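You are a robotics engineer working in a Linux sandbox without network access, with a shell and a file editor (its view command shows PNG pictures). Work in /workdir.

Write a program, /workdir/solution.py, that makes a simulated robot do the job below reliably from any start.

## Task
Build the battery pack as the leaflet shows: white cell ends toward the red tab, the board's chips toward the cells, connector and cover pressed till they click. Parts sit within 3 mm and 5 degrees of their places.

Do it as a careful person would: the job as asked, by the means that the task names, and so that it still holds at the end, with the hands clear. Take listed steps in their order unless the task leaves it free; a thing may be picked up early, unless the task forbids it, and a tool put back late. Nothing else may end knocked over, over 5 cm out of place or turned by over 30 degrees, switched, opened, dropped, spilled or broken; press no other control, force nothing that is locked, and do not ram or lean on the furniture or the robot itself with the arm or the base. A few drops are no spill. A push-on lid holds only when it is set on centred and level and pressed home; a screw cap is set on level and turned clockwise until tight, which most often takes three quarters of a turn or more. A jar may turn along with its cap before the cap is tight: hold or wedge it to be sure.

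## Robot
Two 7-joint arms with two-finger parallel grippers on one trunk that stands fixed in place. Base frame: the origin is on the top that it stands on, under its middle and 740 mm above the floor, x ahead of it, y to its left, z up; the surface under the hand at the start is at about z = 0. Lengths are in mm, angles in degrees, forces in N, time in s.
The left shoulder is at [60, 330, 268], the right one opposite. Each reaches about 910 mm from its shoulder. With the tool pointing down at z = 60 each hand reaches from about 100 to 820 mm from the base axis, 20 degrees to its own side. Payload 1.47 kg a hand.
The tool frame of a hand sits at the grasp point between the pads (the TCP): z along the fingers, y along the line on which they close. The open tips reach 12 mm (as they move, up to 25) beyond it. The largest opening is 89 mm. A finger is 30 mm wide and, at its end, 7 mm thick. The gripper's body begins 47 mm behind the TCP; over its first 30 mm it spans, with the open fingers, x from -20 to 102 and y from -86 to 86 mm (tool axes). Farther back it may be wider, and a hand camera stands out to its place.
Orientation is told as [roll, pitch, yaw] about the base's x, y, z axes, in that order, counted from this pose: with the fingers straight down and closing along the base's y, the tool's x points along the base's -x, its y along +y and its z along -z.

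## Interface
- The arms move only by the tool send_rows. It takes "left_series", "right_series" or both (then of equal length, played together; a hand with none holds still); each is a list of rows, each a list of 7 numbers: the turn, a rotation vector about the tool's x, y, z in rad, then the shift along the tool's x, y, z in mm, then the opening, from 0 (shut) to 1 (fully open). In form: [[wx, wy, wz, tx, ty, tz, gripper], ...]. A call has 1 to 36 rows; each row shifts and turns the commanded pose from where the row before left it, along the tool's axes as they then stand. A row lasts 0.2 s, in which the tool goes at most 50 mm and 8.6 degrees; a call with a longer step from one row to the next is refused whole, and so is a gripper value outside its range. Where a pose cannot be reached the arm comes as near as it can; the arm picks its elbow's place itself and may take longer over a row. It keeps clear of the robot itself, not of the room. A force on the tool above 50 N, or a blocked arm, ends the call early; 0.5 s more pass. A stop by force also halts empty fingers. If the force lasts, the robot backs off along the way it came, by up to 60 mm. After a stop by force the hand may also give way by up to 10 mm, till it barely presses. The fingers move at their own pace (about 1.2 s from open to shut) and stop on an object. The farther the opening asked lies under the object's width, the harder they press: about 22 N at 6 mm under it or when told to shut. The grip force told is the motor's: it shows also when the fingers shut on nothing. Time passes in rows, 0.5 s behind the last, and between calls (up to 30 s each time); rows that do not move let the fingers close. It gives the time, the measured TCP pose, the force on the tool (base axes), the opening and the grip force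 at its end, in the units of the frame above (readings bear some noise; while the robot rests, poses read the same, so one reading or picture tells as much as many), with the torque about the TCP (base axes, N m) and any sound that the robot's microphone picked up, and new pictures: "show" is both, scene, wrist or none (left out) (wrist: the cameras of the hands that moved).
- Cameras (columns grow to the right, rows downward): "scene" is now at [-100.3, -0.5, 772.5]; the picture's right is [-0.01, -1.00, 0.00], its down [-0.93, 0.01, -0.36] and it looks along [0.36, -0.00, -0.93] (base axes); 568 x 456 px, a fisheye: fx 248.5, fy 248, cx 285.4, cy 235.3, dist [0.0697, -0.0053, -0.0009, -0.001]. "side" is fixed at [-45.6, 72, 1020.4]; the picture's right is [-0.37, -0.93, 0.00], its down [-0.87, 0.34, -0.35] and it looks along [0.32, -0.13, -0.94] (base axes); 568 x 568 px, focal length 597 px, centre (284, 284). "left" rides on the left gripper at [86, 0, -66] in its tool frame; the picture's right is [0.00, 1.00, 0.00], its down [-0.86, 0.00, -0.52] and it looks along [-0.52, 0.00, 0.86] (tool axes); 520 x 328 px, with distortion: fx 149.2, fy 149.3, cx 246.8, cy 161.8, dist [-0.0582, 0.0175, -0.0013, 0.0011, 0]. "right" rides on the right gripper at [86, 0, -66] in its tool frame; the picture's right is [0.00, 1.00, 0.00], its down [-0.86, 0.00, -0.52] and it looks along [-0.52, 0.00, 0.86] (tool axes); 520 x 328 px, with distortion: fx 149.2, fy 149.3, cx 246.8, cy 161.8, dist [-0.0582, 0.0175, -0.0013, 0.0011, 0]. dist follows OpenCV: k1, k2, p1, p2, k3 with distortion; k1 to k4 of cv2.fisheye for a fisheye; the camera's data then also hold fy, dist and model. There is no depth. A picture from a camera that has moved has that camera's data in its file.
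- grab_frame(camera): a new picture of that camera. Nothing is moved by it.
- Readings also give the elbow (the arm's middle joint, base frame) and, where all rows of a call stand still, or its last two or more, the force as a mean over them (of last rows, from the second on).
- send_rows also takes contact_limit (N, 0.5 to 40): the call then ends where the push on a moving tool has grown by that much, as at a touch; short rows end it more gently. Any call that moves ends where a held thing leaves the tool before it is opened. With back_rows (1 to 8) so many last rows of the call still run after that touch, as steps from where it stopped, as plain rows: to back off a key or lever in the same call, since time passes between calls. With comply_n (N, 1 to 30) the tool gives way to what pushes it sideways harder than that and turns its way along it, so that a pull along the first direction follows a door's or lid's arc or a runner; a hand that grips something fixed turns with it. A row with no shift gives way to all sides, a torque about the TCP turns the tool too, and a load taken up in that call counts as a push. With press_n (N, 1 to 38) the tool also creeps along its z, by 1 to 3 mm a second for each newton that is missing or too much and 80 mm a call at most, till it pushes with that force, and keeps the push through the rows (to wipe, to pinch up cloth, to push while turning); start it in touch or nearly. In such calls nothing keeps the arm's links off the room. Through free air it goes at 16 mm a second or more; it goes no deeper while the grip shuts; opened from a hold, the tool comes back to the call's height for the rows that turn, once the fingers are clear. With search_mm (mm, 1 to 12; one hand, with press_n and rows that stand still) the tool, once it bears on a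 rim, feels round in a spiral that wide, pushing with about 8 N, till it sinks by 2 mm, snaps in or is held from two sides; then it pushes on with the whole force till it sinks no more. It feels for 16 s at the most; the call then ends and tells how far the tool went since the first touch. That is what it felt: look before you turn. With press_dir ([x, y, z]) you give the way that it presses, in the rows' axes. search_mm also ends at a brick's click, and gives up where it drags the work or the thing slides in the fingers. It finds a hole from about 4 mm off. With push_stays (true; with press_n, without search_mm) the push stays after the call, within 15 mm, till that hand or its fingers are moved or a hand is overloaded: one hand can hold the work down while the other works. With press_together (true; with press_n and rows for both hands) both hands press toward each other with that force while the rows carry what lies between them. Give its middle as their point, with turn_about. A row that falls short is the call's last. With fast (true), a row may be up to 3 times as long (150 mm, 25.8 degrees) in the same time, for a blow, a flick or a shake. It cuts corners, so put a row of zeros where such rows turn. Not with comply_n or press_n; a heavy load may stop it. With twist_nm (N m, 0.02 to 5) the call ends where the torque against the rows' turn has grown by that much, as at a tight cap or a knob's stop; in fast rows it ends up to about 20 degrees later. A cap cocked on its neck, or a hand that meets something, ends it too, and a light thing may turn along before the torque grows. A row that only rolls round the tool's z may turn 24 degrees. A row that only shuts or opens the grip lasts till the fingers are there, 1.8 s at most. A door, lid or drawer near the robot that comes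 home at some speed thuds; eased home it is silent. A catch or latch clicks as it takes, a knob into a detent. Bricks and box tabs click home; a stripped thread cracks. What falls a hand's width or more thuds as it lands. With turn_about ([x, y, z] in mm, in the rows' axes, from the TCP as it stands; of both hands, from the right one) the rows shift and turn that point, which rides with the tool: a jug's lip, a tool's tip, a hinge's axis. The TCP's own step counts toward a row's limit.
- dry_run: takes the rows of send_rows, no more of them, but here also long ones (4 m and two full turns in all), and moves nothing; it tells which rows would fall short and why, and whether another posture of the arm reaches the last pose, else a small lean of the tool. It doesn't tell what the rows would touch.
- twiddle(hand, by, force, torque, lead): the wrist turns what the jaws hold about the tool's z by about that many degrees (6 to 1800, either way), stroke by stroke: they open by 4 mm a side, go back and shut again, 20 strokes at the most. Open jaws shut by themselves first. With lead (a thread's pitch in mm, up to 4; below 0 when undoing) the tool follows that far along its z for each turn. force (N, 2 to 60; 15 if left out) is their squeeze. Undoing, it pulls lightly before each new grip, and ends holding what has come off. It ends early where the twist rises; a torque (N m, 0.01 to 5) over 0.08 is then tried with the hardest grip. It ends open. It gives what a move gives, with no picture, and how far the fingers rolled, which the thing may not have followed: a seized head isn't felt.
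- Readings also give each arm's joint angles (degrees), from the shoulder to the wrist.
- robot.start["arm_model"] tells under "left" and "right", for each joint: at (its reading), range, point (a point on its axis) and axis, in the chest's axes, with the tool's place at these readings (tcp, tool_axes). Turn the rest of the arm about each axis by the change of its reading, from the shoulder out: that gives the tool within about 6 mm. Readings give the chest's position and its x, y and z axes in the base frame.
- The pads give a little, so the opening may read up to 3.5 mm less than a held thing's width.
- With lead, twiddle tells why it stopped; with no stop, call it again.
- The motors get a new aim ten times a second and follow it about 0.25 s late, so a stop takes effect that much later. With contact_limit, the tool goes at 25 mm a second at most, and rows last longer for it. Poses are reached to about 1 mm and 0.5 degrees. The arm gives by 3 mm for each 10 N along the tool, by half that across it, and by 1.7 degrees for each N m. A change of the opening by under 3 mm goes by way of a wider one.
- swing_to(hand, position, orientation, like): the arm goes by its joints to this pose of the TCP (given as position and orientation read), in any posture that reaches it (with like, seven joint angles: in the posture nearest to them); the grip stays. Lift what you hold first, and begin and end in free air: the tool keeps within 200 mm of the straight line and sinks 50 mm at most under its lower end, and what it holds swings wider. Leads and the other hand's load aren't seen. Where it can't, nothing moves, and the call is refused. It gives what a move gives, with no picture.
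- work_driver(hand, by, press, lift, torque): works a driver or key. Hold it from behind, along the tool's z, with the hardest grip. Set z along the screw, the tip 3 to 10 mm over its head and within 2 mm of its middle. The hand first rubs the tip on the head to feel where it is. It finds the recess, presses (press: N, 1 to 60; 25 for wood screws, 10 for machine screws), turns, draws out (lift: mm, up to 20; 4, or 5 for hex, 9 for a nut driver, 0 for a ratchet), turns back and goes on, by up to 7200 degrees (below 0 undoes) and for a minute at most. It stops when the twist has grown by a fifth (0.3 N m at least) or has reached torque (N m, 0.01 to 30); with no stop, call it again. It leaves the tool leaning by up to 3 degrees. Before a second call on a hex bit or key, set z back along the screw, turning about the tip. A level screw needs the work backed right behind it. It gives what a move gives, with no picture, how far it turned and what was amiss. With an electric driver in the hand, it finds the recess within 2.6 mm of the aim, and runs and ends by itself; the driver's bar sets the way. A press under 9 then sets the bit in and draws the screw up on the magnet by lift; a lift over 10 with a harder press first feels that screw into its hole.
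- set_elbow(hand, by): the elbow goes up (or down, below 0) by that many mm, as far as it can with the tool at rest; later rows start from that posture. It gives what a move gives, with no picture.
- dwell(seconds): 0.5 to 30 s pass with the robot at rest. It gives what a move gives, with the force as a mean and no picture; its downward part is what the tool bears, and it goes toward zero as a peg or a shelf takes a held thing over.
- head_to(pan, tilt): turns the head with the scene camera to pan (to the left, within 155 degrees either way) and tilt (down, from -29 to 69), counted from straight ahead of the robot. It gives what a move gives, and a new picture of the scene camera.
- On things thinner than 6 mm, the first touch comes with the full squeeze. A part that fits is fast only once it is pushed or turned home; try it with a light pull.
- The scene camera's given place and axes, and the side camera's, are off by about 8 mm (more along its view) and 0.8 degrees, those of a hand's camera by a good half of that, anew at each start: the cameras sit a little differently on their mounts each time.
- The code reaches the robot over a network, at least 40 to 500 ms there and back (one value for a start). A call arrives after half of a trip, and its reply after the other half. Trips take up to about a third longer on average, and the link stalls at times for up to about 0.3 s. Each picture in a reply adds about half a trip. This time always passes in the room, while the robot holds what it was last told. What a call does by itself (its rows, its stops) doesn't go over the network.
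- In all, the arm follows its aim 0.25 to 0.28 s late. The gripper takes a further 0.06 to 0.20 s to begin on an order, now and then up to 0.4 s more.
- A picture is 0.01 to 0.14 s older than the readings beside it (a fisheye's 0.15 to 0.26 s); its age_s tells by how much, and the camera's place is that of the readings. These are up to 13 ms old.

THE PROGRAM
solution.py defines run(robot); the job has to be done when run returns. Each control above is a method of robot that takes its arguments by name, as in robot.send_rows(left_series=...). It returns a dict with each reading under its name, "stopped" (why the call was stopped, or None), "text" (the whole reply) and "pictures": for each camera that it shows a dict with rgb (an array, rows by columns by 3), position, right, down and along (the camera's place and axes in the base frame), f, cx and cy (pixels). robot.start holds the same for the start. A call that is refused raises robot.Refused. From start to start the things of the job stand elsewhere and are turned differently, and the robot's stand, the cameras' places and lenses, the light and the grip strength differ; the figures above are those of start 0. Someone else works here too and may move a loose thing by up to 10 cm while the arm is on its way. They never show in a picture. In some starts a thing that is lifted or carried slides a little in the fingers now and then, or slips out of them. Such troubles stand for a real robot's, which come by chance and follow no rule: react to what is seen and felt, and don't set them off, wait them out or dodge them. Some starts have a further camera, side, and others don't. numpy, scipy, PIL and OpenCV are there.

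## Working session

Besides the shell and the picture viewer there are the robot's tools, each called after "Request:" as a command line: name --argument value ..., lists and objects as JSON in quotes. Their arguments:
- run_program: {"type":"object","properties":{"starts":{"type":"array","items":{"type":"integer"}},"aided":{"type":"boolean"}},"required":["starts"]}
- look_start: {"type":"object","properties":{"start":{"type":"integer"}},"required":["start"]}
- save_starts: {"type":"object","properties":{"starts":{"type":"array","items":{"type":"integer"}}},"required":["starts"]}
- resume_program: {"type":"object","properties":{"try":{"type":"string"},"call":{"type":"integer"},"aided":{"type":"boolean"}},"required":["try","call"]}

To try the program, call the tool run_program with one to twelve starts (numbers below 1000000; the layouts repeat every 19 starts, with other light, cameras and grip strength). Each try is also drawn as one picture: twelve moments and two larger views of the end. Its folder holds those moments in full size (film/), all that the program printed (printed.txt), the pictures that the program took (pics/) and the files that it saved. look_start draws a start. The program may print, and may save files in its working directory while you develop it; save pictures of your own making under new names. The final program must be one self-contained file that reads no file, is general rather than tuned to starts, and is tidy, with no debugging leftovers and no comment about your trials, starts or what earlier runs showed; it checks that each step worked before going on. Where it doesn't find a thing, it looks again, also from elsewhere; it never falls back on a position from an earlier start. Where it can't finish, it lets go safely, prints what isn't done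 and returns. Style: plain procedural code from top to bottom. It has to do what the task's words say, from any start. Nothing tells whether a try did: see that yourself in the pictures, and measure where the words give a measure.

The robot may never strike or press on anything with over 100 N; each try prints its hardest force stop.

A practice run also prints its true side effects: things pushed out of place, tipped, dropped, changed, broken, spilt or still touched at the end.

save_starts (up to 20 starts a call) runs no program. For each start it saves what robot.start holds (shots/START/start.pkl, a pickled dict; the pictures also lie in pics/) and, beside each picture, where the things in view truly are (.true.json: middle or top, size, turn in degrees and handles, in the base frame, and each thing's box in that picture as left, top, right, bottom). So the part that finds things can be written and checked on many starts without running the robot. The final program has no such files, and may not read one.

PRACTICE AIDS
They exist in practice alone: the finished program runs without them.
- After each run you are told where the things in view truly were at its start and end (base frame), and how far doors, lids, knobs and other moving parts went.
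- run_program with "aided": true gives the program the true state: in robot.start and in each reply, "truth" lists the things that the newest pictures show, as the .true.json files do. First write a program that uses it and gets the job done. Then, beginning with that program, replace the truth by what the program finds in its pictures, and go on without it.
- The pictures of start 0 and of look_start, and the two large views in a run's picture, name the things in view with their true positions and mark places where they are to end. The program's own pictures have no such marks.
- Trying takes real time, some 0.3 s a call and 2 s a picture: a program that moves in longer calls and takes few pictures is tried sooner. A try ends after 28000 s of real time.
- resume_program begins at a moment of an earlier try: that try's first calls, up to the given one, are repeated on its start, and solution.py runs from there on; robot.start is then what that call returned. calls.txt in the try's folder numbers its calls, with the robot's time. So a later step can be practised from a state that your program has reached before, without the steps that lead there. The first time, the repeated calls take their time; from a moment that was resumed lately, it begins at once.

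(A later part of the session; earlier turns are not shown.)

Request:
run_program --starts '[9,47,66,85,104,123,142,161]' --aided true

```text
start 9: the program ran to its end; ended at 287 s after 178 calls; force stops 0; side effects: none; picture: runs/011_start9/film.png
truly, at the start (base frame, mm): battery shell middle [336.0, 34.0, 6.0], turned -90.0 degrees; battery cell middle [378.0, 210.0, 13.0], turned -112.0 degrees; battery cell middle [227.0, 151.0, 9.0], turned -74.0 degrees; battery cell middle [310.0, 470.0, 9.0], turned -59.0 degrees; battery cell middle [176.0, 251.0, 9.0], turned -147.0 degrees; battery cell middle [258.0, 378.0, 9.0], turned 101.0 degrees; battery cell middle [526.0, 277.0, 9.0], turned -71.0 degrees; contact plate middle [288.0, -169.0, 13.0], turned -73.0 degrees; contact plate middle [300.0, -207.0, 13.0], turned -73.0 degrees; contact plate middle [312.0, -245.0, 13.0], turned -73.0 degrees; contact plate middle [323.0, -284.0, 13.0], turned -73.0 degrees; protection board middle [368.0, -207.0, 13.0], turned -73.0 degrees; connector block middle [479.0, -363.0, 8.0], turned 159.0 degrees; battery cover middle [457.0, 29.0, 10.0], turned -86.0 degrees; ribbed cell holder middle [370.0, 302.0, 4.0], turned -90.0 degrees; slotted plate holder middle [330.0, -219.0, 5.0], turned -73.0 degrees
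truly, at the end (base frame, mm): battery shell middle [336.0, 34.0, 6.0], turned -90.0 degrees; battery cell middle [333.0, 43.0, 12.0], turned -90.0 degrees; battery cell middle [335.0, 117.0, 12.0], turned -91.0 degrees; battery cell middle [312.0, 43.0, 12.0], turned -91.0 degrees; battery cell middle [176.0, 251.0, 9.0], turned -147.0 degrees; battery cell middle [258.0, 378.0, 9.0], turned 101.0 degrees; battery cell middle [313.0, 117.0, 12.0], turned -90.0 degrees; contact plate middle [323.0, 154.0, 12.0], turned -90.0 degrees; contact plate middle [324.0, 80.0, 12.0], turned -90.0 degrees; contact plate middle [323.0, 6.0, 12.0], turned -90.0 degrees; contact plate middle [323.0, -68.0, 12.0], turned -90.0 degrees; protection board middle [347.0, 43.0, 12.0], turned -90.0 degrees; connector block middle [364.0, -17.0, 11.0], turned -90.0 degrees; battery cover middle [325.0, 43.0, 16.0], turned -90.0 degrees; slotted plate holder middle [330.0, -219.0, 5.0], turned -73.0 degrees; ribbed cell holder middle [370.0, 302.0, 4.0], turned -90.0 degrees
] err [-0.2 -0.1  0.6] [-0.1 -0.  -0. ] dt 3.2 dq 100 [-24. -36.   0. 137.   0.  79. -54.] got [-0.6 -0.1  0.4 -0.   0.4  0.1 -0.4] None
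swing right [ 479. -363.   80.] err [-0.1 -0.2 -0.6] [ 0.2  0.2 -0.3] dt 1.9 dq 46 [ -5.   5.   0. 138.  -0.  37.  17.] got [ 0.8  0.1 -0.9 -0.1  0.4  0.2 -0.1] None
K grip p [478.9, -362.4, 33.5] F [0.3, -0.4, -0.8] M [-0.04, -0.01, 0.01] w 9.9 gf 27.5 st None t 245.3
  lift p [478.8, -362.7, 90.5] F [-0.1, 0.7, -0.7] M [-0.05, 0.02, -0.05] w 9.9 gf 28.4 st None t 248.0 []
swing right [363.5 -17.7  90. ] err [0.1 0.8 0. ] [ 0.1 -0.1 -0.1] dt 2.2 dq 60 [ 46.   6.   0. 135.  -0.  39. -44.] got [-1.8 -0.   1.8  0.1 -0.3 -0.3  0.3] None
  swung p [363.6, -16.9, 90.0] F [-0.9, -0.5, 0.2] M [0.0, -0.01, 0.01] w 9.9 gf 27.9 st None t 250.2 []
  hover p [363.3, -17.7, 49.7] F [-0.5, -0.8, -0.1] M [0.0, 0.0, 0.02] w 9.9 gf 28.0 st None t 252.5 []
     conn [364.0, -17.0, 22.0] -90.0 0 [14.0, 31.0] rel [  0.7   0.7 -27.7] local [59.3 39.5 22. ]
     shell [336.0, 34.0, 6.0] -90.0
  down p [363.4, -17.8, 38.3] F [-0.3, -0.4, 0.5] M [0.04, 0.07, -0.01] w 9.9 gf 28.0 st stopped in row 9 (ri t 256.8
   local [60.1 38.9 38.3] heard: snap[('heard', 'snap')]
     shell [336.0, 34.0, 6.0] -90.0
     conn [364.0, -18.0, 11.0] -90.0 0 [3.0, 19.0] rel [  0.4  -1.  -72.4] local [60.3 39.5 11. ]
swing right [457.  29.  80.] err [-0.2  0.  -0.4] [ 0.1 -0.1 -0.2] dt 1.8 dq 23 [ 42.  23.   0. 112.  -0.  45. -52.] got [-2.2 -0.   2.4  0.1 -1.2 -0.2  1. ] None
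V grip p [457.0, 28.4, 27.8] F [0.0, 0.1, -1.0] M [-0.01, -0.02, 0.0] w 56.4 gf 27.5 st None t 270.3
  lift p [456.6, 29.4, 90.0] F [0.2, 0.1, -0.3] M [0.0, 0.02, -0.03] w 56.4 gf 27.4 st None t 272.8 []
swing right [324.9  42.6  90. ] err [ 0.1 -0.7  0. ] [-0.1  0.2  0.2] dt 1.4 dq 18 [ 55.  10.   0. 130.  -0.  40. -35.] got [-3.1  0.1  3.1 -0.2 -0.7  0.3  0.2] None
  swung p [325.0, 41.9, 90.0] F [0.1, 0.3, -0.2] M [-0.02, 0.0, 0.0] w 56.4 gf 27.5 st None t 274.2 []
  hover p [325.0, 42.9, 58.5] F [-0.2, -0.4, 0.2] M [0.04, -0.01, 0.0] w 56.4 gf 27.8 st None t 276.5 []
     cover [325.0, 43.0, 40.0] -90.0 0 [30.0, 50.0] rel [  0.    0.1 -18.5] local [-0.4  0.1 40. ]
     shell [336.0, 34.0, 6.0] -90.0
  down p [325.3, 42.6, 33.8] F [-0.7, -3.5, 5.5] M [0.13, -0.02, -0.06] w 56.4 gf 26.8 st None t 281.9
   local [-0.   0.4 33.8] heard: snap[('heard', 'snap')]
     shell [336.0, 34.0, 6.0] -90.0
     cover [325.0, 43.0, 16.0] -90.0 0 [6.0, 25.0] rel [  0.7   1.4 -59.8] local [-0.4  0.1 16. ]

start 47: the program ran to its end; ended at 241 s after 178 calls; force stops 0; side effects: none; picture: runs/011_start47/film.png
truly, at the start (base frame, mm): battery shell middle [336.0, 34.0, 6.0], turned -90.0 degrees; battery cell middle [378.0, 210.0, 13.0], turned -112.0 degrees; battery cell middle [227.0, 151.0, 9.0], turned -74.0 degrees; battery cell middle [310.0, 470.0, 9.0], turned -59.0 degrees; battery cell middle [176.0, 251.0, 9.0], turned -147.0 degrees; battery cell middle [258.0, 378.0, 9.0], turned 101.0 degrees; battery cell middle [526.0, 277.0, 9.0], turned -71.0 degrees; contact plate middle [288.0, -169.0, 13.0], turned -73.0 degrees; contact plate middle [300.0, -207.0, 13.0], turned -73.0 degrees; contact plate middle [312.0, -245.0, 13.0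], turned -73.0 degrees; contact plate middle [323.0, -284.0, 13.0], turned -73.0 degrees; protection board middle [368.0, -207.0, 13.0], turned -73.0 degrees; connector block middle [479.0, -363.0, 8.0], turned 159.0 degrees; battery cover middle [457.0, 29.0, 10.0], turned -86.0 degrees; leaflet middle [619.0, -9.0, 133.0], turned -90.0 degrees; slotted plate holder middle [330.0, -219.0, 5.0], turned -73.0 degrees
truly, at the end (base frame, mm): battery shell middle [337.0, 33.0, 6.0], turned -90.0 degrees; battery cell middle [335.0, 41.0, 12.0], turned -90.0 degrees; battery cell middle [336.0, 115.0, 12.0], turned -90.0 degrees; battery cell middle [312.0, 41.0, 12.0], turned -90.0 degrees; battery cell middle [176.0, 251.0, 9.0], turned -147.0 degrees; battery cell middle [258.0, 378.0, 9.0], turned 101.0 degrees; battery cell middle [312.0, 115.0, 12.0], turned -90.0 degrees; contact plate middle [324.0, 152.0, 12.0], turned -90.0 degrees; contact plate middle [325.0, 78.0, 12.0], turned -90.0 degrees; contact plate middle [323.0, 4.0, 12.0], turned -91.0 degrees; contact plate middle [324.0, -122.0, 4.0], turned 107.0 degrees; protection board middle [348.0, 42.0, 12.0], turned -90.0 degrees; connector block middle [365.0, -19.0, 11.0], turned -90.0 degrees; battery cover middle [326.0, 41.0, 16.0], turned -90.0 degrees; slotted plate holder middle [330.0, -219.0, 5.0], turned -73.0 degrees; ribbed cell holder middle [370.0, 302.0, 4.0], turned -90.0 degrees
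swing left [330 450 300] err [-0.1  0.1 -0.1] [-0.1 -0.  -0. ] dt 2.8 dq 100 [-24. -36.   0. 137.   0.  79. -54.] got [-0.5  0.1  0.3  0.   0.3  0.  -0.3] None
swing right [ 479. -363.   80.] err [ 0.  -0.2 -0.6] [ 0.1  0.2 -0. ] dt 1.7 dq 46 [ -4.   5.   0. 138.  -0.  37.  17.] got [ 0.8  0.2 -0.9 -0.2  0.2  0.2 -0.2] None
K grip p [478.0, -362.8, 32.8] F [-0.6, 1.1, 0.2] M [0.02, 0.01, -0.03] w 10.2 gf 27.6 st None t 206.6
  lift p [478.0, -363.1, 90.2] F [0.4, -0.1, 0.0] M [0.01, 0.0, 0.01] w 10.2 gf 28.0 st None t 208.6 []
swing right [364.5 -17.7  90. ] err [0.1 0.2 0.7] [ 0.1  0.1 -0. ] dt 1.9 dq 60 [ 46.   6.   0. 135.  -0.  39. -44.] got [-3.8 -0.   3.8 -0.2 -0.5  0.2  0.4] None
  swung p [364.6, -17.5, 90.7] F [-0.3, 0.7, -0.9] M [0.05, 0.0, 0.03] w 10.2 gf 27.7 st None t 210.5 []
  hover p [365.4, -18.0, 48.4] F [-0.4, -0.4, -0.6] M [0.0, 0.04, 0.0] w 10.2 gf 27.4 st None t 212.3 []
     conn [366.0, -17.0, 24.0] -91.0 1 [15.0, 32.0] rel [  0.6   1.  -24.4] local [59.3 40.5 24. ]
     shell [337.0, 34.0, 6.0] -90.0
  down p [365.0, -18.0, 36.1] F [0.3, 0.1, 0.8] M [-0.09, 0.06, 0.03] w 10.2 gf 28.0 st None t 215.8
   local [60.3 39.5 36.1] heard: snap[('heard', 'snap')]
     shell [337.0, 35.0, 6.0] -90.0
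     conn [365.0, -17.0, 11.0] -90.0 0 [3.0, 19.0] rel [  2.    0.9 -68.4] local [60.3 39.5 11. ]
swing right [457.  29.  80.] err [ 0.5 -0.1  0.2] [-0.   0.1 -0.2] dt 1.4 dq 23 [ 42.  23.   0. 112.  -0.  45. -52.] got [-1.4 -0.   1.5 -0.  -0.7  0.2  0.6] None
V grip p [457.3, 31.2, 28.9] F [-0.7, 0.5, 0.6] M [-0.01, 0.01, -0.01] w 56.4 gf 27.2 st None t 226.9
  lift p [457.4, 28.3, 90.4] F [0.2, 0.4, -0.5] M [0.01, 0.01, 0.01] w 56.4 gf 27.7 st None t 228.9 []
swing right [325.9  43.6  90. ] err [0.4 0.1 0.2] [0.  0.2 0.1] dt 1.2 dq 18 [ 55.  10.   0. 130.  -0.  40. -35.] got [-2.6  0.1  2.5 -0.1 -0.5  0.2  0.2] None
  swung p [326.3, 43.7, 90.2] F [0.7, 0.0, -1.1] M [-0.03, 0.03, 0.03] w 56.4 gf 27.4 st None t 230.1 []
  hover p [327.7, 44.2, 58.9] F [-0.1, -0.6, 0.0] M [-0.01, -0.01, 0.03] w 56.4 gf 27.1 st None t 231.9 []
     cover [328.0, 42.0, 40.0] -90.0 0 [30.0, 49.0] rel [  0.3  -2.2 -18.9] local [ 1.6  2.2 40. ]
     shell [337.0, 35.0, 6.0] -90.0
  down p [326.0, 43.8, 34.7] F [-2.1, 0.1, 6.9] M [-0.05, 0.01, 0.04] w 56.4 gf 27.2 st None t 236.7
   local [-0.2  0.1 34.7] heard: snap[('heard', 'snap')]
     shell [337.0, 33.0, 6.0] -90.0
     cover [326.0, 41.0, 16.0] -90.0 0 [6.0, 25.0] rel [ -1.2  -0.5 -59.7] local [ 0.6  0.1 16. ]

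start 66: the program ran to its end; ended at 263 s after 180 calls; force stops 0; side effects: none; picture: runs/011_start66/film.png
truly, at the start (base frame, mm): battery shell middle [336.0, 34.0, 6.0], turned -90.0 degrees; battery cell middle [378.0, 210.0, 13.0], turned -112.0 degrees; battery cell middle [227.0, 151.0, 9.0], turned -74.0 degrees; battery cell middle [310.0, 470.0, 9.0], turned -59.0 degrees; battery cell middle [176.0, 251.0, 9.0], turned -147.0 degrees; battery cell middle [258.0, 378.0, 9.0], turned 101.0 degrees; battery cell middle [526.0, 277.0, 9.0], turned -71.0 degrees; contact plate middle [288.0, -169.0, 13.0], turned -73.0 degrees; contact plate middle [300.0, -207.0, 13.0], turned -73.0 degrees; contact plate middle [312.0, -245.0, 13.0], turned -73.0 degrees; contact plate middle [323.0, -284.0, 13.0], turned -73.0 degrees; protection board middle [368.0, -207.0, 13.0], turned -73.0 degrees; connector block middle [479.0, -363.0, 8.0], turned 159.0 degrees; battery cover middle [457.0, 29.0, 10.0], turned -86.0 degrees; leaflet middle [619.0, -9.0, 133.0], turned -90.0 degrees; slotted plate holder middle [330.0, -219.0, 5.0], turned -73.0 degrees
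truly, at the end (base frame, mm): battery shell middle [336.0, 34.0, 6.0], turned -90.0 degrees; battery cell middle [333.0, 43.0, 12.0], turned -90.0 degrees; battery cell middle [335.0, 116.0, 12.0], turned -90.0 degrees; battery cell middle [311.0, 43.0, 12.0], turned -91.0 degrees; battery cell middle [176.0, 251.0, 9.0], turned -147.0 degrees; battery cell middle [258.0, 378.0, 9.0], turned 101.0 degrees; battery cell middle [312.0, 116.0, 12.0], turned -90.0 degrees; contact plate middle [324.0, 153.0, 12.0], turned -90.0 degrees; contact plate middle [324.0, 79.0, 12.0], turned -90.0 degrees; contact plate middle [323.0, 6.0, 12.0], turned -90.0 degrees; contact plate middle [322.0, -68.0, 12.0], turned -90.0 degrees; protection board middle [347.0, 43.0, 12.0], turned -91.0 degrees; connector block middle [364.0, -18.0, 11.0], turned -90.0 degrees; battery cover middle [325.0, 43.0, 16.0], turned -90.0 degrees; slotted plate holder middle [330.0, -219.0, 5.0], turned -73.0 degrees; ribbed cell holder middle [370.0, 302.0, 4.0], turned -90.0 degrees
 [330 450 300] err [-0.2  0.   0.4] [0.1 0.  0.1] dt 2.9 dq 100 [-24. -36.   0. 137.  -0.  79. -54.] got [-0.5 -0.   0.5 -0.   0.2  0.  -0. ] None
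swing right [ 479. -363.   80.] err [ 0.   0.2 -0.4] [ 0.2  0.3 -0.2] dt 1.8 dq 46 [ -4.   5.   0. 138.  -0.  37.  16.] got [ 0.9  0.2 -1.  -0.3  0.6  0.5 -0.3] None
K grip p [479.2, -362.1, 33.6] F [0.8, -0.5, -0.1] M [-0.02, -0.01, 0.0] w 9.9 gf 27.8 st None t 225.8
  lift p [478.5, -362.8, 90.6] F [0.2, 0.2, -0.6] M [-0.01, 0.03, 0.02] w 9.9 gf 27.9 st None t 228.0 []
swing right [363.5 -17.7  90. ] err [-0.8  0.5 -0.3] [-0.1 -0.2  0.1] dt 2.2 dq 61 [ 46.   6.   0. 135.  -0.  39. -44.] got [-2.8  0.   3.   0.2 -0.8 -0.2  0.6] None
  swung p [362.7, -17.2, 89.7] F [0.1, -0.2, 0.6] M [-0.01, 0.01, -0.02] w 9.9 gf 28.1 st None t 230.2 []
  hover p [363.1, -18.2, 51.2] F [-0.5, 0.3, 0.8] M [-0.03, 0.03, 0.0] w 9.9 gf 28.3 st None t 232.2 []
     conn [363.0, -18.0, 25.0] -90.0 1 [17.0, 34.0] rel [ -0.1   0.2 -26.2] local [60.3 38.5 25. ]
     shell [336.0, 34.0, 6.0] -90.0
  down p [363.8, -17.8, 36.8] F [-1.8, -1.6, 5.0] M [0.02, 0.06, 0.02] w 9.9 gf 27.1 st None t 235.8
   local [60.1 39.3 36.8] heard: snap[('heard', 'snap')]
     shell [336.0, 34.0, 6.0] -90.0
     conn [364.0, -18.0, 11.0] -90.0 0 [3.0, 19.0] rel [  0.8  -0.1 -68.6] local [60.3 39.5 11. ]
swing right [457.  29.  80.] err [0.1 0.2 0.1] [-0.1  0.3 -0. ] dt 1.4 dq 23 [ 42.  23.   0. 112.  -0.  45. -52.] got [-3.2  0.3  3.4 -0.5 -1.8  0.6  1.2] None
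V grip p [457.5, 28.8, 28.9] F [-0.5, -0.4, 0.2] M [-0.17, 0.02, -0.02] w 56.2 gf 27.3 st None t 248.4
  lift p [457.1, 29.3, 89.6] F [-0.2, 0.1, -2.2] M [0.04, -0.01, -0.04] w 56.2 gf 27.1 st None t 250.6 []
swing right [324.9  42.6  90. ] err [-0.2 -0.3  0.2] [-0.1 -0.1  0.1] dt 1.4 dq 18 [ 55.  10.   0. 130.  -0.  40. -35.] got [-2.3  0.   2.3  0.  -0.9  0.1  0.7] None
  swung p [324.7, 42.3, 90.2] F [-0.4, 0.6, -0.9] M [-0.02, -0.01, 0.01] w 56.2 gf 27.0 st None t 252.0 []
  hover p [325.1, 43.4, 57.7] F [0.2, 0.0, -0.8] M [-0.02, -0.05, -0.01] w 56.2 gf 27.0 st None t 254.0 []
     cover [325.0, 43.0, 38.0] -90.0 0 [28.0, 48.0] rel [ -0.1  -0.4 -19.7] local [-0.4  0.1 38. ]
     shell [336.0, 34.0, 6.0] -90.0
  down p [324.9, 42.9, 34.6] F [-0.4, -1.1, 7.6] M [0.0, 0.14, -0.03] w 56.2 gf 27.1 st None t 259.0
   local [-0.3  0.  34.6] heard: snap[('heard', 'snap')]
     shell [336.0, 34.0, 6.0] -90.0
     cover [325.0, 43.0, 16.0] -90.0 0 [6.0, 25.0] rel [  0.2  -0.3 -59.4] local [-0.4  0.1 16. ]

start 85: the program ran to its end; ended at 260 s after 176 calls; force stops 0; side effects: none; picture: runs/011_start85/film.png
truly, at the start (base frame, mm): battery shell middle [335.0, 34.0, 6.0], turned -90.0 degrees; battery cell middle [378.0, 210.0, 13.0], turned -112.0 degrees; battery cell middle [227.0, 151.0, 9.0], turned -74.0 degrees; battery cell middle [310.0, 471.0, 9.0], turned -59.0 degrees; battery cell middle [176.0, 251.0, 9.0], turned -147.0 degrees; battery cell middle [258.0, 378.0, 9.0], turned 101.0 degrees; battery cell middle [526.0, 278.0, 9.0], turned -71.0 degrees; contact plate middle [289.0, -169.0, 13.0], turned -73.0 degrees; contact plate middle [300.0, -207.0, 13.0], turned -73.0 degrees; contact plate middle [312.0, -245.0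, 13.0], turned -73.0 degrees; contact plate middle [323.0, -283.0, 13.0], turned -73.0 degrees; protection board middle [368.0, -207.0, 13.0], turned -73.0 degrees; connector block middle [479.0, -363.0, 8.0], turned 159.0 degrees; battery cover middle [457.0, 29.0, 10.0], turned -86.0 degrees; leaflet middle [619.0, -9.0, 133.0], turned -90.0 degrees; slotted plate holder middle [330.0, -219.0, 5.0], turned -73.0 degrees
truly, at the end (base frame, mm): battery shell middle [336.0, 34.0, 6.0], turned -90.0 degrees; battery cell middle [334.0, 42.0, 12.0], turned -90.0 degrees; battery cell middle [334.0, 116.0, 12.0], turned -90.0 degrees; battery cell middle [313.0, 43.0, 12.0], turned -91.0 degrees; battery cell middle [176.0, 251.0, 9.0], turned -147.0 degrees; battery cell middle [258.0, 378.0, 9.0], turned 101.0 degrees; battery cell middle [313.0, 116.0, 12.0], turned -90.0 degrees; contact plate middle [295.0, -140.0, 5.0], turned 107.0 degrees; contact plate middle [323.0, 80.0, 12.0], turned -90.0 degrees; contact plate middle [323.0, 6.0, 12.0], turned -90.0 degrees; contact plate middle [322.0, -68.0, 12.0], turned -91.0 degrees; protection board middle [347.0, 43.0, 12.0], turned -90.0 degrees; connector block middle [453.0, -152.0, 8.0], turned -138.0 degrees; battery cover middle [325.0, 43.0, 16.0], turned -90.0 degrees; slotted plate holder middle [330.0, -220.0, 5.0], turned -73.0 degrees; ribbed cell holder middle [370.0, 302.0, 4.0], turned -90.0 degrees
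1, -0.02] w 65.5 gf 27.3 st None t 211.0
   local [-0.2  8.6 43.1] []
     shell [336.0, 34.0, 6.0] -90.0
     battery cell [334.0, 42.0, 12.0] -90.0 0 [3.0, 21.0] rel [  2.3   1.1 -74.9] local [ 0.5  9.1 12. ]
swing left [330 450 300] err [-0.1  0.1 -0.2] [-0.1 -0.   0.1] dt 3.0 dq 100 [-24. -36.   0. 137.   0.  79. -54.] got [-0.7  0.1  0.5 -0.   0.4  0.  -0.3] None
swing right [ 479. -363.   80.] err [0.  0.  0.1] [ 0.2  0.2 -0. ] dt 1.8 dq 46 [ -5.   5.   0. 138.  -0.  37.  16.] got [ 0.8  0.1 -0.8 -0.2  0.3  0.3 -0.3] None
K grip p [478.6, -362.6, 32.2] F [-0.1, 0.1, 0.1] M [-0.01, -0.01, -0.01] w 10.1 gf 28.0 st None t 226.3
  lift p [477.0, -361.8, 88.9] F [-0.3, 1.2, 1.1] M [0.0, -0.02, 0.01] w 10.1 gf 28.1 st None t 228.6 []
swing right [363.5 -17.7  90. ] err [-0.1  0.1  0.2] [-0.1 -0.2 -0. ] dt 2.6 dq 60 [ 46.   6.   0. 135.  -0.  39. -44.] got [-1.7 -0.   1.8 -0.  -0.7  0.   0.7] stopped (right hand): the held thing left the tool; the commanded pose is now the measured one
  swung p [363.4, -17.6, 90.2] F [0.0, 0.0, 0.3] M [0.0, 0.02, 0.0] w 0.1 gf 22.2 st stopped (right hand) t 231.2 stopped (right hand): the held thing left the tool; the commanded pose is now the measured one[]
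  hover p [363.7, -15.6, 49.8] F [-0.2, 0.8, -0.8] M [-0.01, 0.03, 0.0] w 0.1 gf 22.6 st None t 233.2 []
LOST K
swing right [457.  29.  80.] err [0.1 0.6 0. ] [-0.1 -0.2 -0.3] dt 1.8 dq 23 [ 42.  23.   0. 112.  -0.  45. -52.] got [-1.8 -0.   2.1 -0.  -1.5 -0.   1.4] None
V grip p [457.0, 29.1, 27.1] F [-0.4, 0.3, -0.4] M [-0.09, -0.05, 0.03] w 56.2 gf 27.6 st None t 245.1
  lift p [458.1, 28.6, 89.2] F [-0.3, 1.1, -1.1] M [0.05, 0.0, -0.02] w 56.2 gf 27.9 st None t 247.4 []
swing right [324.9  42.6  90. ] err [ 0.1 -0.1  0.2] [-0.1  0.2 -0. ] dt 1.3 dq 18 [ 55.  10.   0. 130.  -0.  40. -35.] got [-1.4  0.1  1.4 -0.2 -0.2  0.3  0.1] None
  swung p [325.0, 42.5, 90.2] F [0.5, -0.1, -0.8] M [0.0, -0.01, 0.01] w 56.2 gf 27.8 st None t 248.7 []
  hover p [324.7, 43.9, 58.0] F [-0.8, -0.4, -0.3] M [-0.03, -0.05, -0.01] w 56.2 gf 27.2 st None t 250.7 []
     cover [325.0, 44.0, 40.0] -90.0 0 [30.0, 50.0] rel [  0.3   0.1 -18. ] local [-1.4  0.1 40. ]
     shell [336.0, 34.0, 6.0] -90.0
  down p [325.5, 42.6, 33.3] F [-0.1, -1.3, 2.2] M [-0.03, -0.19, -0.01] w 56.2 gf 27.5 st None t 255.9
   local [-0.   0.6 33.3] heard: snap[('heard', 'snap')]
     shell [336.0, 34.0, 6.0] -90.0
     cover [325.0, 43.0, 16.0] -90.0 0 [6.0, 25.0] rel [ -0.2  -0.1 -61.2] local [-0.4  0.1 16. ]

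start 104: the program ran to its end; ended at 271 s after 178 calls; force stops 0; side effects: none; picture: runs/011_start104/film.png
truly, at the start (base frame, mm): battery shell middle [336.0, 34.0, 6.0], turned -90.0 degrees; battery cell middle [378.0, 210.0, 13.0], turned -112.0 degrees; battery cell middle [227.0, 151.0, 9.0], turned -74.0 degrees; battery cell middle [310.0, 470.0, 9.0], turned -59.0 degrees; battery cell middle [176.0, 251.0, 9.0], turned -147.0 degrees; battery cell middle [258.0, 378.0, 9.0], turned 101.0 degrees; battery cell middle [526.0, 277.0, 9.0], turned -71.0 degrees; contact plate middle [288.0, -169.0, 13.0], turned -73.0 degrees; contact plate middle [300.0, -207.0, 13.0], turned -73.0 degrees; contact plate middle [312.0, -245.0, 13.0], turned -73.0 degrees; contact plate middle [323.0, -284.0, 13.0], turned -73.0 degrees; protection board middle [368.0, -207.0, 13.0], turned -73.0 degrees; connector block middle [479.0, -363.0, 8.0], turned 159.0 degrees; battery cover middle [457.0, 29.0, 10.0], turned -86.0 degrees; ribbed cell holder middle [370.0, 302.0, 4.0], turned -90.0 degrees; slotted plate holder middle [330.0, -219.0, 5.0], turned -73.0 degrees
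truly, at the end (base frame, mm): battery shell middle [336.0, 31.0, 6.0], turned -90.0 degrees; battery cell middle [334.0, 40.0, 12.0], turned -90.0 degrees; battery cell middle [334.0, 114.0, 12.0], turned -90.0 degrees; battery cell middle [308.0, 469.0, 9.0], turned -59.0 degrees; battery cell middle [176.0, 251.0, 9.0], turned -147.0 degrees; battery cell middle [258.0, 378.0, 9.0], turned 101.0 degrees; battery cell middle [312.0, 114.0, 12.0], turned -90.0 degrees; contact plate middle [324.0, 150.0, 12.0], turned -90.0 degrees; contact plate middle [323.0, 77.0, 12.0], turned -91.0 degrees; contact plate middle [322.0, 3.0, 12.0], turned -90.0 degrees; contact plate middle [322.0, -71.0, 12.0], turned -90.0 degrees; protection board middle [347.0, 40.0, 12.0], turned -91.0 degrees; connector block middle [363.0, -21.0, 12.0], turned -90.0 degrees; battery cover middle [325.0, 40.0, 16.0], turned -91.0 degrees; slotted plate holder middle [330.0, -219.0, 5.0], turned -73.0 degrees; ribbed cell holder middle [370.0, 302.0, 4.0], turned -90.0 degrees
1 12. ]
swing left [330 450 300] err [-0.3 -0.1 -0.3] [-0.2 -0.1  0.2] dt 3.0 dq 100 [-24. -36.   0. 137.   0.  79. -54.] got [-0.7 -0.   0.4  0.1  0.4  0.  -0.2] None
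swing right [ 479. -363.   80.] err [-0.1  0.1  0.2] [ 0.2  0.2 -0. ] dt 1.9 dq 46 [ -5.   5.   0. 138.   0.  37.  16.] got [ 0.8  0.  -0.8 -0.2  0.4  0.4 -0.4] None
K grip p [479.6, -362.6, 33.0] F [-0.5, -0.6, -0.1] M [0.0, 0.04, 0.01] w 9.9 gf 27.9 st None t 230.8
  lift p [479.1, -364.0, 90.2] F [-0.1, -0.1, -0.6] M [-0.01, -0.01, 0.0] w 9.9 gf 28.5 st None t 233.1 []
swing right [363.5 -19.7  90. ] err [-0.5  0.3 -0.7] [-0.2  0.1 -0.1] dt 2.1 dq 60 [ 46.   6.   0. 135.   0.  39. -44.] got [-5.2  0.1  5.3 -0.1 -0.9  0.2  0.9] None
  swung p [363.0, -19.4, 89.3] F [0.1, 0.2, 0.1] M [0.02, 0.01, -0.01] w 9.9 gf 27.9 st None t 235.2 []
  hover p [364.8, -19.9, 50.4] F [0.4, -0.8, -1.3] M [0.02, -0.04, 0.04] w 9.9 gf 27.8 st None t 237.2 []
     conn [365.0, -20.0, 26.0] -90.0 1 [17.0, 34.0] rel [  0.2  -0.1 -24.4] local [60.3 40.5 26. ]
     shell [336.0, 32.0, 6.0] -90.0
  down p [363.6, -19.2, 37.2] F [-0.3, -0.7, 4.8] M [0.02, 0.07, 0.02] w 9.9 gf 27.9 st None t 241.1
   local [59.5 39.1 37.2] []
     shell [336.0, 32.0, 6.0] -90.0
     conn [364.0, -19.0, 12.0] -90.0 0 [4.0, 20.0] rel [ -0.2   0.9 -68. ] local [59.3 39.5 12. ]
swing right [457.  29.  80.] err [ 0.4  0.1 -0.3] [0.  0.  0.1] dt 2.3 dq 23 [ 42.  23.   0. 112.   0.  45. -52.] got [-1.9  0.1  2.1 -0.  -1.3 -0.   0.8] None
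V grip p [456.1, 29.4, 28.1] F [-0.4, 0.4, 1.9] M [0.01, 0.08, 0.18] w 56.5 gf 27.1 st None t 255.0
  lift p [458.4, 28.6, 89.9] F [0.2, 0.0, -0.5] M [0.0, 0.01, 0.03] w 56.5 gf 27.2 st None t 258.2 []
swing right [324.9  40.6  90. ] err [-0.4 -0.2 -0.2] [ 0.2 -0.   0.3] dt 1.3 dq 19 [ 54.   9.   0. 130.   0.  40. -35.] got [-2.3 -0.1  2.4  0.2 -0.5 -0.2  0.1] None
  swung p [324.5, 40.4, 89.8] F [-0.1, 0.5, 0.5] M [-0.04, 0.01, -0.01] w 56.5 gf 27.8 st None t 259.5 []
  hover p [325.8, 40.6, 57.8] F [0.0, 0.6, -1.1] M [-0.02, -0.01, 0.0] w 56.5 gf 27.2 st None t 261.6 []
     cover [326.0, 40.0, 39.0] -90.0 0 [30.0, 49.0] rel [  0.2  -0.6 -18.8] local [ 0.6  1.1 39. ]
     shell [336.0, 32.0, 6.0] -90.0
  down p [324.8, 40.4, 34.1] F [0.4, 0.1, 0.1] M [0.05, -0.05, -0.01] w 56.5 gf 27.6 st stopped in row 16 (r t 267.2
   local [ 0.2 -0.1 34.1] heard: snap[('heard', 'snap')]
     shell [336.0, 31.0, 6.0] -90.0
     cover [325.0, 40.0, 16.0] -91.0 0 [6.0, 25.0] rel [  0.4  -0.8 -62.9] local [-0.4  0.1 16. ]

start 123: the program ran to its end; ended at 260 s after 180 calls; force stops 0; side effects: none; picture: runs/011_start123/film.png
truly, at the start (base frame, mm): battery shell middle [335.0, 34.0, 6.0], turned -90.0 degrees; battery cell middle [378.0, 210.0, 13.0], turned -112.0 degrees; battery cell middle [227.0, 151.0, 9.0], turned -74.0 degrees; battery cell middle [310.0, 471.0, 9.0], turned -59.0 degrees; battery cell middle [176.0, 251.0, 9.0], turned -147.0 degrees; battery cell middle [258.0, 378.0, 9.0], turned 101.0 degrees; battery cell middle [526.0, 278.0, 9.0], turned -71.0 degrees; contact plate middle [289.0, -169.0, 13.0], turned -73.0 degrees; contact plate middle [300.0, -207.0, 13.0], turned -73.0 degrees; contact plate middle [312.0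, -245.0, 13.0], turned -73.0 degrees; contact plate middle [323.0, -283.0, 13.0], turned -73.0 degrees; protection board middle [368.0, -207.0, 13.0], turned -73.0 degrees; connector block middle [479.0, -363.0, 8.0], turned 159.0 degrees; battery cover middle [457.0, 29.0, 10.0], turned -86.0 degrees; ribbed cell holder middle [370.0, 302.0, 4.0], turned -90.0 degrees; slotted plate holder middle [330.0, -219.0, 5.0], turned -73.0 degrees
truly, at the end (base frame, mm): battery shell middle [336.0, 35.0, 6.0], turned -90.0 degrees; battery cell middle [335.0, 44.0, 12.0], turned -90.0 degrees; battery cell middle [334.0, 117.0, 12.0], turned -90.0 degrees; battery cell middle [312.0, 44.0, 12.0], turned -90.0 degrees; battery cell middle [176.0, 251.0, 9.0], turned -147.0 degrees; battery cell middle [258.0, 378.0, 9.0], turned 101.0 degrees; battery cell middle [313.0, 118.0, 12.0], turned -90.0 degrees; contact plate middle [323.0, 155.0, 12.0], turned -90.0 degrees; contact plate middle [323.0, 81.0, 12.0], turned -90.0 degrees; contact plate middle [322.0, 7.0, 12.0], turned -90.0 degrees; contact plate middle [322.0, -67.0, 12.0], turned -90.0 degrees; protection board middle [347.0, 44.0, 12.0], turned -90.0 degrees; connector block middle [364.0, -16.0, 12.0], turned -90.0 degrees; battery cover middle [325.0, 44.0, 16.0], turned -90.0 degrees; slotted plate holder middle [330.0, -219.0, 5.0], turned -73.0 degrees; ribbed cell holder middle [370.0, 302.0, 4.0], turned -90.0 degrees
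 ] local [-0.5 10.1 12. ]
swing left [330 450 300] err [-0.3 -0.1 -0.1] [-0.2  0.   0.2] dt 2.9 dq 100 [-24. -36.   0. 137.  -0.  79. -54.] got [-0.6  0.1  0.4 -0.   0.4  0.1 -0.3] None
swing right [ 479. -363.   80.] err [0.2 0.  0.3] [ 0.3  0.2 -0. ] dt 1.8 dq 46 [ -4.   5.   0. 138.  -0.  37.  16.] got [ 0.6  0.1 -0.6 -0.3  0.5  0.4 -0.5] None
K grip p [478.8, -363.2, 33.0] F [0.1, 0.1, 0.0] M [0.02, -0.01, 0.0] w 9.8 gf 23.3 st None t 220.6
  lift p [478.6, -361.9, 89.1] F [-1.0, -0.2, 0.0] M [0.03, 0.0, -0.01] w 9.8 gf 23.1 st None t 222.7 []
swing right [363.5 -16.7  90. ] err [-0.5  0.5  0.1] [-0.3  0.1  0.1] dt 2.0 dq 60 [ 46.   6.   0. 135.  -0.  39. -44.] got [-2.5  0.1  2.7 -0.3 -0.7  0.4  0.6] None
  swung p [363.0, -16.2, 90.1] F [-0.7, 0.0, 0.7] M [0.01, 0.01, 0.04] w 9.8 gf 23.2 st None t 224.7 []
  hover p [364.1, -16.7, 50.3] F [0.1, -0.8, 0.3] M [-0.02, 0.01, 0.02] w 9.8 gf 23.2 st None t 226.7 []
     conn [364.0, -16.0, 25.0] -90.0 2 [17.0, 34.0] rel [ -0.1   0.7 -25.3] local [59.3 39.5 25. ]
     shell [336.0, 35.0, 6.0] -90.0
  down p [363.7, -16.4, 36.8] F [0.6, -0.7, 3.6] M [-0.03, 0.06, 0.01] w 9.8 gf 22.7 st None t 230.3
   local [59.7 39.2 36.8] []
     shell [336.0, 35.0, 6.0] -90.0
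     conn [364.0, -16.0, 12.0] -90.0 0 [4.0, 20.0] rel [  0.7   0.7 -67.2] local [59.3 39.5 12. ]
swing right [457.  29.  80.] err [-0.1  0.2  0.2] [0.1 0.  0.1] dt 2.2 dq 23 [ 42.  23.   0. 112.  -0.  45. -52.] got [-2.8 -0.   3.1  0.  -1.6 -0.   1. ] None
V grip p [456.8, 28.3, 27.5] F [-0.7, 0.8, 0.3] M [0.1, 0.0, 0.03] w 56.3 gf 22.4 st None t 243.9
  lift p [455.5, 27.4, 89.4] F [-0.4, -0.2, 0.5] M [0.01, -0.01, -0.04] w 56.3 gf 22.8 st None t 246.2 []
swing right [324.9  43.6  90. ] err [ 0.6 -0.1  0.1] [ 0.1 -0.1  0.1] dt 2.0 dq 18 [ 55.  10.   0. 130.  -0.  40. -35.] got [-5.9  0.1  5.8  0.  -1.5 -0.2  1. ] None
  swung p [325.5, 43.5, 90.1] F [0.3, -0.7, -1.1] M [-0.04, 0.02, 0.04] w 56.3 gf 22.9 st None t 248.2 []
  hover p [325.7, 43.7, 59.0] F [-0.6, -0.2, 0.1] M [-0.02, -0.01, 0.05] w 56.3 gf 22.7 st None t 251.0 []
     cover [325.0, 44.0, 41.0] -90.0 0 [31.0, 51.0] rel [ -0.7   0.3 -18. ] local [-0.4  0.1 41. ]
     shell [336.0, 35.0, 6.0] -90.0
  down p [325.1, 43.3, 33.5] F [-1.3, -2.9, 6.3] M [-0.01, 0.11, -0.01] w 56.3 gf 22.4 st None t 256.0
   local [ 0.3  0.2 33.5] heard: snap[('heard', 'snap')]
     shell [336.0, 35.0, 6.0] -90.0
     cover [325.0, 44.0, 16.0] -90.0 0 [6.0, 25.0] rel [  0.4   1.4 -60. ] local [-0.4  0.1 16. ]

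start 142: the program ran to its end; ended at 247 s after 180 calls; force stops 0; side effects: none; picture: runs/011_start142/film.png
truly, at the start (base frame, mm): battery shell middle [336.0, 34.0, 6.0], turned -90.0 degrees; battery cell middle [378.0, 210.0, 13.0], turned -112.0 degrees; battery cell middle [227.0, 151.0, 9.0], turned -74.0 degrees; battery cell middle [310.0, 470.0, 9.0], turned -59.0 degrees; battery cell middle [176.0, 251.0, 9.0], turned -147.0 degrees; battery cell middle [258.0, 378.0, 9.0], turned 101.0 degrees; battery cell middle [526.0, 277.0, 9.0], turned -71.0 degrees; contact plate middle [288.0, -169.0, 13.0], turned -73.0 degrees; contact plate middle [300.0, -207.0, 13.0], turned -73.0 degrees; contact plate middle [312.0, -245.0, 13.0], turned -73.0 degrees; contact plate middle [323.0, -284.0, 13.0], turned -73.0 degrees; protection board middle [368.0, -207.0, 13.0], turned -73.0 degrees; connector block middle [479.0, -363.0, 8.0], turned 159.0 degrees; battery cover middle [457.0, 29.0, 10.0], turned -86.0 degrees; slotted plate holder middle [330.0, -219.0, 5.0], turned -73.0 degrees; leaflet middle [619.0, -9.0, 133.0], turned -90.0 degrees
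truly, at the end (base frame, mm): battery shell middle [335.0, 33.0, 6.0], turned -90.0 degrees; battery cell middle [333.0, 42.0, 12.0], turned -90.0 degrees; battery cell middle [333.0, 115.0, 12.0], turned -90.0 degrees; battery cell middle [311.0, 42.0, 12.0], turned -90.0 degrees; battery cell middle [176.0, 251.0, 9.0], turned -147.0 degrees; battery cell middle [258.0, 378.0, 9.0], turned 101.0 degrees; battery cell middle [311.0, 116.0, 12.0], turned -90.0 degrees; contact plate middle [324.0, 153.0, 12.0], turned -90.0 degrees; contact plate middle [323.0, 79.0, 12.0], turned -90.0 degrees; contact plate middle [322.0, 5.0, 12.0], turned -90.0 degrees; contact plate middle [322.0, -69.0, 12.0], turned -90.0 degrees; protection board middle [346.0, 42.0, 12.0], turned -91.0 degrees; connector block middle [363.0, -18.0, 12.0], turned -91.0 degrees; battery cover middle [324.0, 42.0, 16.0], turned -90.0 degrees; slotted plate holder middle [330.0, -219.0, 5.0], turned -73.0 degrees; ribbed cell holder middle [370.0, 302.0, 4.0], turned -90.0 degrees
al [-0.5  9.1 12. ]
swing left [330 450 300] err [0.  0.1 0.8] [ 0.1 -0.2  0. ] dt 2.8 dq 100 [-24. -36.   0. 137.   0.  79. -54.] got [-0.6 -0.1  0.5 -0.   0.2 -0.1 -0.2] None
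swing right [ 479. -363.   80.] err [ 0.3 -0.2  0.4] [ 0.2  0.2 -0. ] dt 1.8 dq 46 [ -4.   5.   0. 138.   0.  37.  17.] got [ 0.8  0.  -0.8 -0.2  0.3  0.3 -0.4] None
K grip p [479.1, -363.0, 32.7] F [-1.1, 0.8, -0.3] M [0.0, 0.0, -0.01] w 10.1 gf 24.0 st None t 211.4
  lift p [478.9, -362.8, 89.7] F [0.9, 0.4, 0.6] M [0.01, -0.02, 0.0] w 10.1 gf 23.1 st None t 213.7 []
swing right [363.5 -17.7  90. ] err [0.3 0.4 0.5] [-0.1 -0.3  0.1] dt 1.9 dq 60 [ 46.   6.   0. 135.   0.  39. -44.] got [-2.  -0.   2.2 -0.  -0.8 -0.1  0.7] None
  swung p [363.8, -17.3, 90.5] F [0.1, 0.0, 0.3] M [-0.01, -0.01, 0.0] w 10.1 gf 22.5 st None t 215.6 []
  hover p [364.0, -17.8, 50.0] F [-0.8, 0.6, 0.8] M [0.0, -0.01, 0.02] w 10.1 gf 22.5 st None t 217.4 []
     conn [364.0, -18.0, 26.0] -91.0 0 [17.0, 34.0] rel [  0.   -0.2 -24. ] local [60.3 39.5 26. ]
     shell [336.0, 34.0, 6.0] -90.0
  down p [364.3, -17.0, 37.0] F [0.3, -1.9, 4.6] M [-0.01, 0.05, 0.08] w 10.1 gf 22.6 st None t 220.9
   local [59.3 39.8 37. ] []
     shell [336.0, 34.0, 6.0] -90.0
     conn [364.0, -17.0, 12.0] -90.0 0 [4.0, 20.0] rel [  1.2   0.2 -67.2] local [59.3 39.5 12. ]
swing right [457.  29.  80.] err [-1.1 -0.6 -0.1] [ 0.2  0.  -0.2] dt 2.1 dq 23 [ 42.  23.   0. 112.   0.  45. -52.] got [-2.6 -0.2  2.8  0.5 -1.3 -0.3  1.1] None
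V grip p [456.5, 29.6, 28.1] F [0.3, 0.3, 0.0] M [-0.05, -0.03, -0.01] w 56.6 gf 22.7 st None t 232.8
  lift p [456.7, 28.9, 90.9] F [-0.1, -0.3, -0.4] M [-0.01, 0.01, -0.03] w 56.6 gf 22.8 st None t 235.1 []
swing right [324.9  42.6  90. ] err [-1.  -0.7 -0.1] [-0.1  0.2  0.4] dt 1.1 dq 18 [ 55.  10.   0. 130.   0.  40. -35.] got [-1.7 -0.1  1.7  0.1 -0.3  0.2 -0.2] None
  swung p [323.9, 41.9, 89.9] F [-0.6, -0.5, -0.2] M [0.02, -0.01, -0.01] w 56.6 gf 22.7 st None t 236.2 []
  hover p [323.7, 43.0, 57.9] F [1.1, 0.6, 0.2] M [-0.03, 0.0, 0.02] w 56.6 gf 22.8 st None t 238.0 []
     cover [324.0, 42.0, 39.0] -91.0 0 [29.0, 49.0] rel [  0.3  -1.  -18.9] local [ 0.6 -0.9 39. ]
     shell [336.0, 34.0, 6.0] -90.0
  down p [324.3, 42.8, 34.3] F [-1.1, -0.3, 6.3] M [-0.17, 0.05, -0.04] w 56.6 gf 23.2 st None t 242.8
   local [-0.2 -0.6 34.3] heard: snap[('heard', 'snap')]
     shell [335.0, 33.0, 6.0] -90.0
     cover [324.0, 42.0, 16.0] -90.0 0 [6.0, 25.0] rel [ -0.1  -1.3 -59.2] local [-0.4  0.1 16. ]

start 161: the program ran to its end; ended at 289 s after 178 calls; force stops 0; side effects: none; picture: runs/011_start161/film.png
truly, at the start (base frame, mm): battery shell middle [336.0, 34.0, 6.0], turned -90.0 degrees; battery cell middle [378.0, 210.0, 13.0], turned -112.0 degrees; battery cell middle [227.0, 151.0, 9.0], turned -74.0 degrees; battery cell middle [310.0, 470.0, 9.0], turned -59.0 degrees; battery cell middle [176.0, 251.0, 9.0], turned -147.0 degrees; battery cell middle [258.0, 378.0, 9.0], turned 101.0 degrees; battery cell middle [526.0, 277.0, 9.0], turned -71.0 degrees; contact plate middle [288.0, -169.0, 13.0], turned -73.0 degrees; contact plate middle [300.0, -207.0, 13.0], turned -73.0 degrees; contact plate middle [312.0,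 -245.0, 13.0], turned -73.0 degrees; contact plate middle [323.0, -284.0, 13.0], turned -73.0 degrees; protection board middle [368.0, -207.0, 13.0], turned -73.0 degrees; connector block middle [479.0, -363.0, 8.0], turned 159.0 degrees; battery cover middle [457.0, 29.0, 10.0], turned -86.0 degrees; ribbed cell holder middle [370.0, 302.0, 4.0], turned -90.0 degrees; leaflet middle [619.0, -9.0, 133.0], turned -90.0 degrees
truly, at the end (base frame, mm): battery shell middle [337.0, 33.0, 6.0], turned -90.0 degrees; battery cell middle [335.0, 42.0, 12.0], turned -90.0 degrees; battery cell middle [336.0, 115.0, 12.0], turned -90.0 degrees; battery cell middle [313.0, 42.0, 12.0], turned -90.0 degrees; battery cell middle [176.0, 251.0, 9.0], turned -147.0 degrees; battery cell middle [258.0, 378.0, 9.0], turned 101.0 degrees; battery cell middle [523.0, 270.0, 9.0], turned -72.0 degrees; contact plate middle [325.0, 152.0, 12.0], turned -90.0 degrees; contact plate middle [325.0, 79.0, 12.0], turned -90.0 degrees; contact plate middle [324.0, 5.0, 12.0], turned -90.0 degrees; contact plate middle [323.0, -69.0, 12.0], turned -90.0 degrees; protection board middle [348.0, 42.0, 12.0], turned -90.0 degrees; connector block middle [365.0, -19.0, 11.0], turned -90.0 degrees; battery cover middle [326.0, 41.0, 16.0], turned -90.0 degrees; slotted plate holder middle [330.0, -219.0, 5.0], turned -73.0 degrees; ribbed cell holder middle [370.0, 302.0, 4.0], turned -90.0 degrees
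 12. ]
swing left [330 450 300] err [-0.7  0.6 -0.2] [-0.2 -0.3 -0.1] dt 3.2 dq 100 [-24. -36.   0. 137.   0.  79. -54.] got [-0.4 -0.2  0.1  0.2  0.3 -0.2 -0.5] None
swing right [ 479. -363.   80.] err [-0.1  0.4  0.1] [ 0.1  0.1 -0.1] dt 1.9 dq 46 [ -5.   5.   0. 138.   0.  37.  16.] got [ 0.7  0.  -0.7  0.   0.3  0.1 -0.1] None
K grip p [478.4, -361.8, 33.1] F [0.6, 0.1, 0.6] M [-0.02, 0.01, 0.02] w 9.9 gf 23.1 st None t 245.4
  lift p [478.3, -363.0, 90.9] F [-0.6, -0.7, -0.1] M [-0.02, 0.0, 0.01] w 9.9 gf 23.2 st None t 247.9 []
swing right [363.5 -17.7  90. ] err [-0.2  0.1  0.5] [ 0.2 -0.2 -0.3] dt 2.9 dq 60 [ 46.   6.   0. 135.   0.  39. -44.] got [-2.1 -0.2  2.1  0.3 -0.4 -0.4  0.6] None
  swung p [363.3, -17.6, 90.5] F [-0.5, 1.2, -0.2] M [0.0, 0.0, 0.01] w 9.9 gf 22.3 st None t 250.8 []
  hover p [363.3, -19.3, 49.2] F [0.7, 0.0, -0.3] M [0.0, -0.03, -0.01] w 9.9 gf 22.3 st None t 253.2 []
     conn [363.0, -18.0, 25.0] -90.0 1 [16.0, 33.0] rel [ -0.3   1.3 -24.2] local [60.3 38.5 25. ]
     shell [336.0, 34.0, 6.0] -91.0
  down p [364.6, -17.8, 36.7] F [-0.4, -4.6, 6.2] M [-0.06, 0.12, 0.03] w 9.9 gf 22.8 st None t 257.2
   local [60.1 40.1 36.7] []
     shell [337.0, 34.0, 6.0] -90.0
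     conn [364.0, -17.0, 11.0] -90.0 0 [3.0, 19.0] rel [  0.1   1.3 -69. ] local [59.3 38.5 11. ]
swing right [457.  29.  80.] err [0.5 0.4 0.5] [ 0.1  0.  -0.1] dt 2.4 dq 23 [ 42.  23.   0. 112.   0.  45. -52.] got [-2.4  0.1  2.6 -0.1 -1.4  0.1  1.1] None
V grip p [457.0, 30.2, 28.7] F [0.0, 0.6, 2.5] M [-0.04, 0.01, 0.0] w 56.3 gf 23.2 st None t 273.1
  lift p [455.1, 28.0, 88.6] F [-0.2, -0.2, -0.7] M [-0.03, 0.01, 0.0] w 56.3 gf 22.6 st None t 275.6 []
swing right [325.9  42.6  90. ] err [-0.6  0.1 -0.3] [-0.1 -0.3  0.1] dt 1.3 dq 18 [ 54.  10.   0. 130.   0.  40. -35.] got [-3.4  0.   3.6  0.1 -1.4 -0.2  1.2] None
  swung p [325.3, 42.7, 89.7] F [0.3, 0.3, -0.6] M [-0.05, 0.05, -0.02] w 56.3 gf 22.3 st None t 276.9 []
  hover p [325.0, 42.2, 59.6] F [0.3, -0.1, -0.4] M [0.0, -0.01, 0.02] w 56.3 gf 22.7 st None t 279.2 []
     cover [325.0, 41.0, 40.0] -90.0 0 [30.0, 50.0] rel [  0.   -1.2 -19.6] local [ 1.6 -0.8 40. ]
     shell [337.0, 34.0, 6.0] -90.0
  down p [326.2, 42.7, 38.8] F [-0.2, 0.0, -1.9] M [-0.03, 0.02, -0.04] w 56.3 gf 22.5 st stopped in row 16 (r t 284.6
   local [-0.1  0.3 38.8] heard: snap[('heard', 'snap')]
     shell [337.0, 33.0, 6.0] -90.0
     cover [326.0, 41.0, 16.0] -90.0 0 [6.0, 25.0] rel [  0.3  -0.7 -68.4] local [ 0.6  0.1 16. ]
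```

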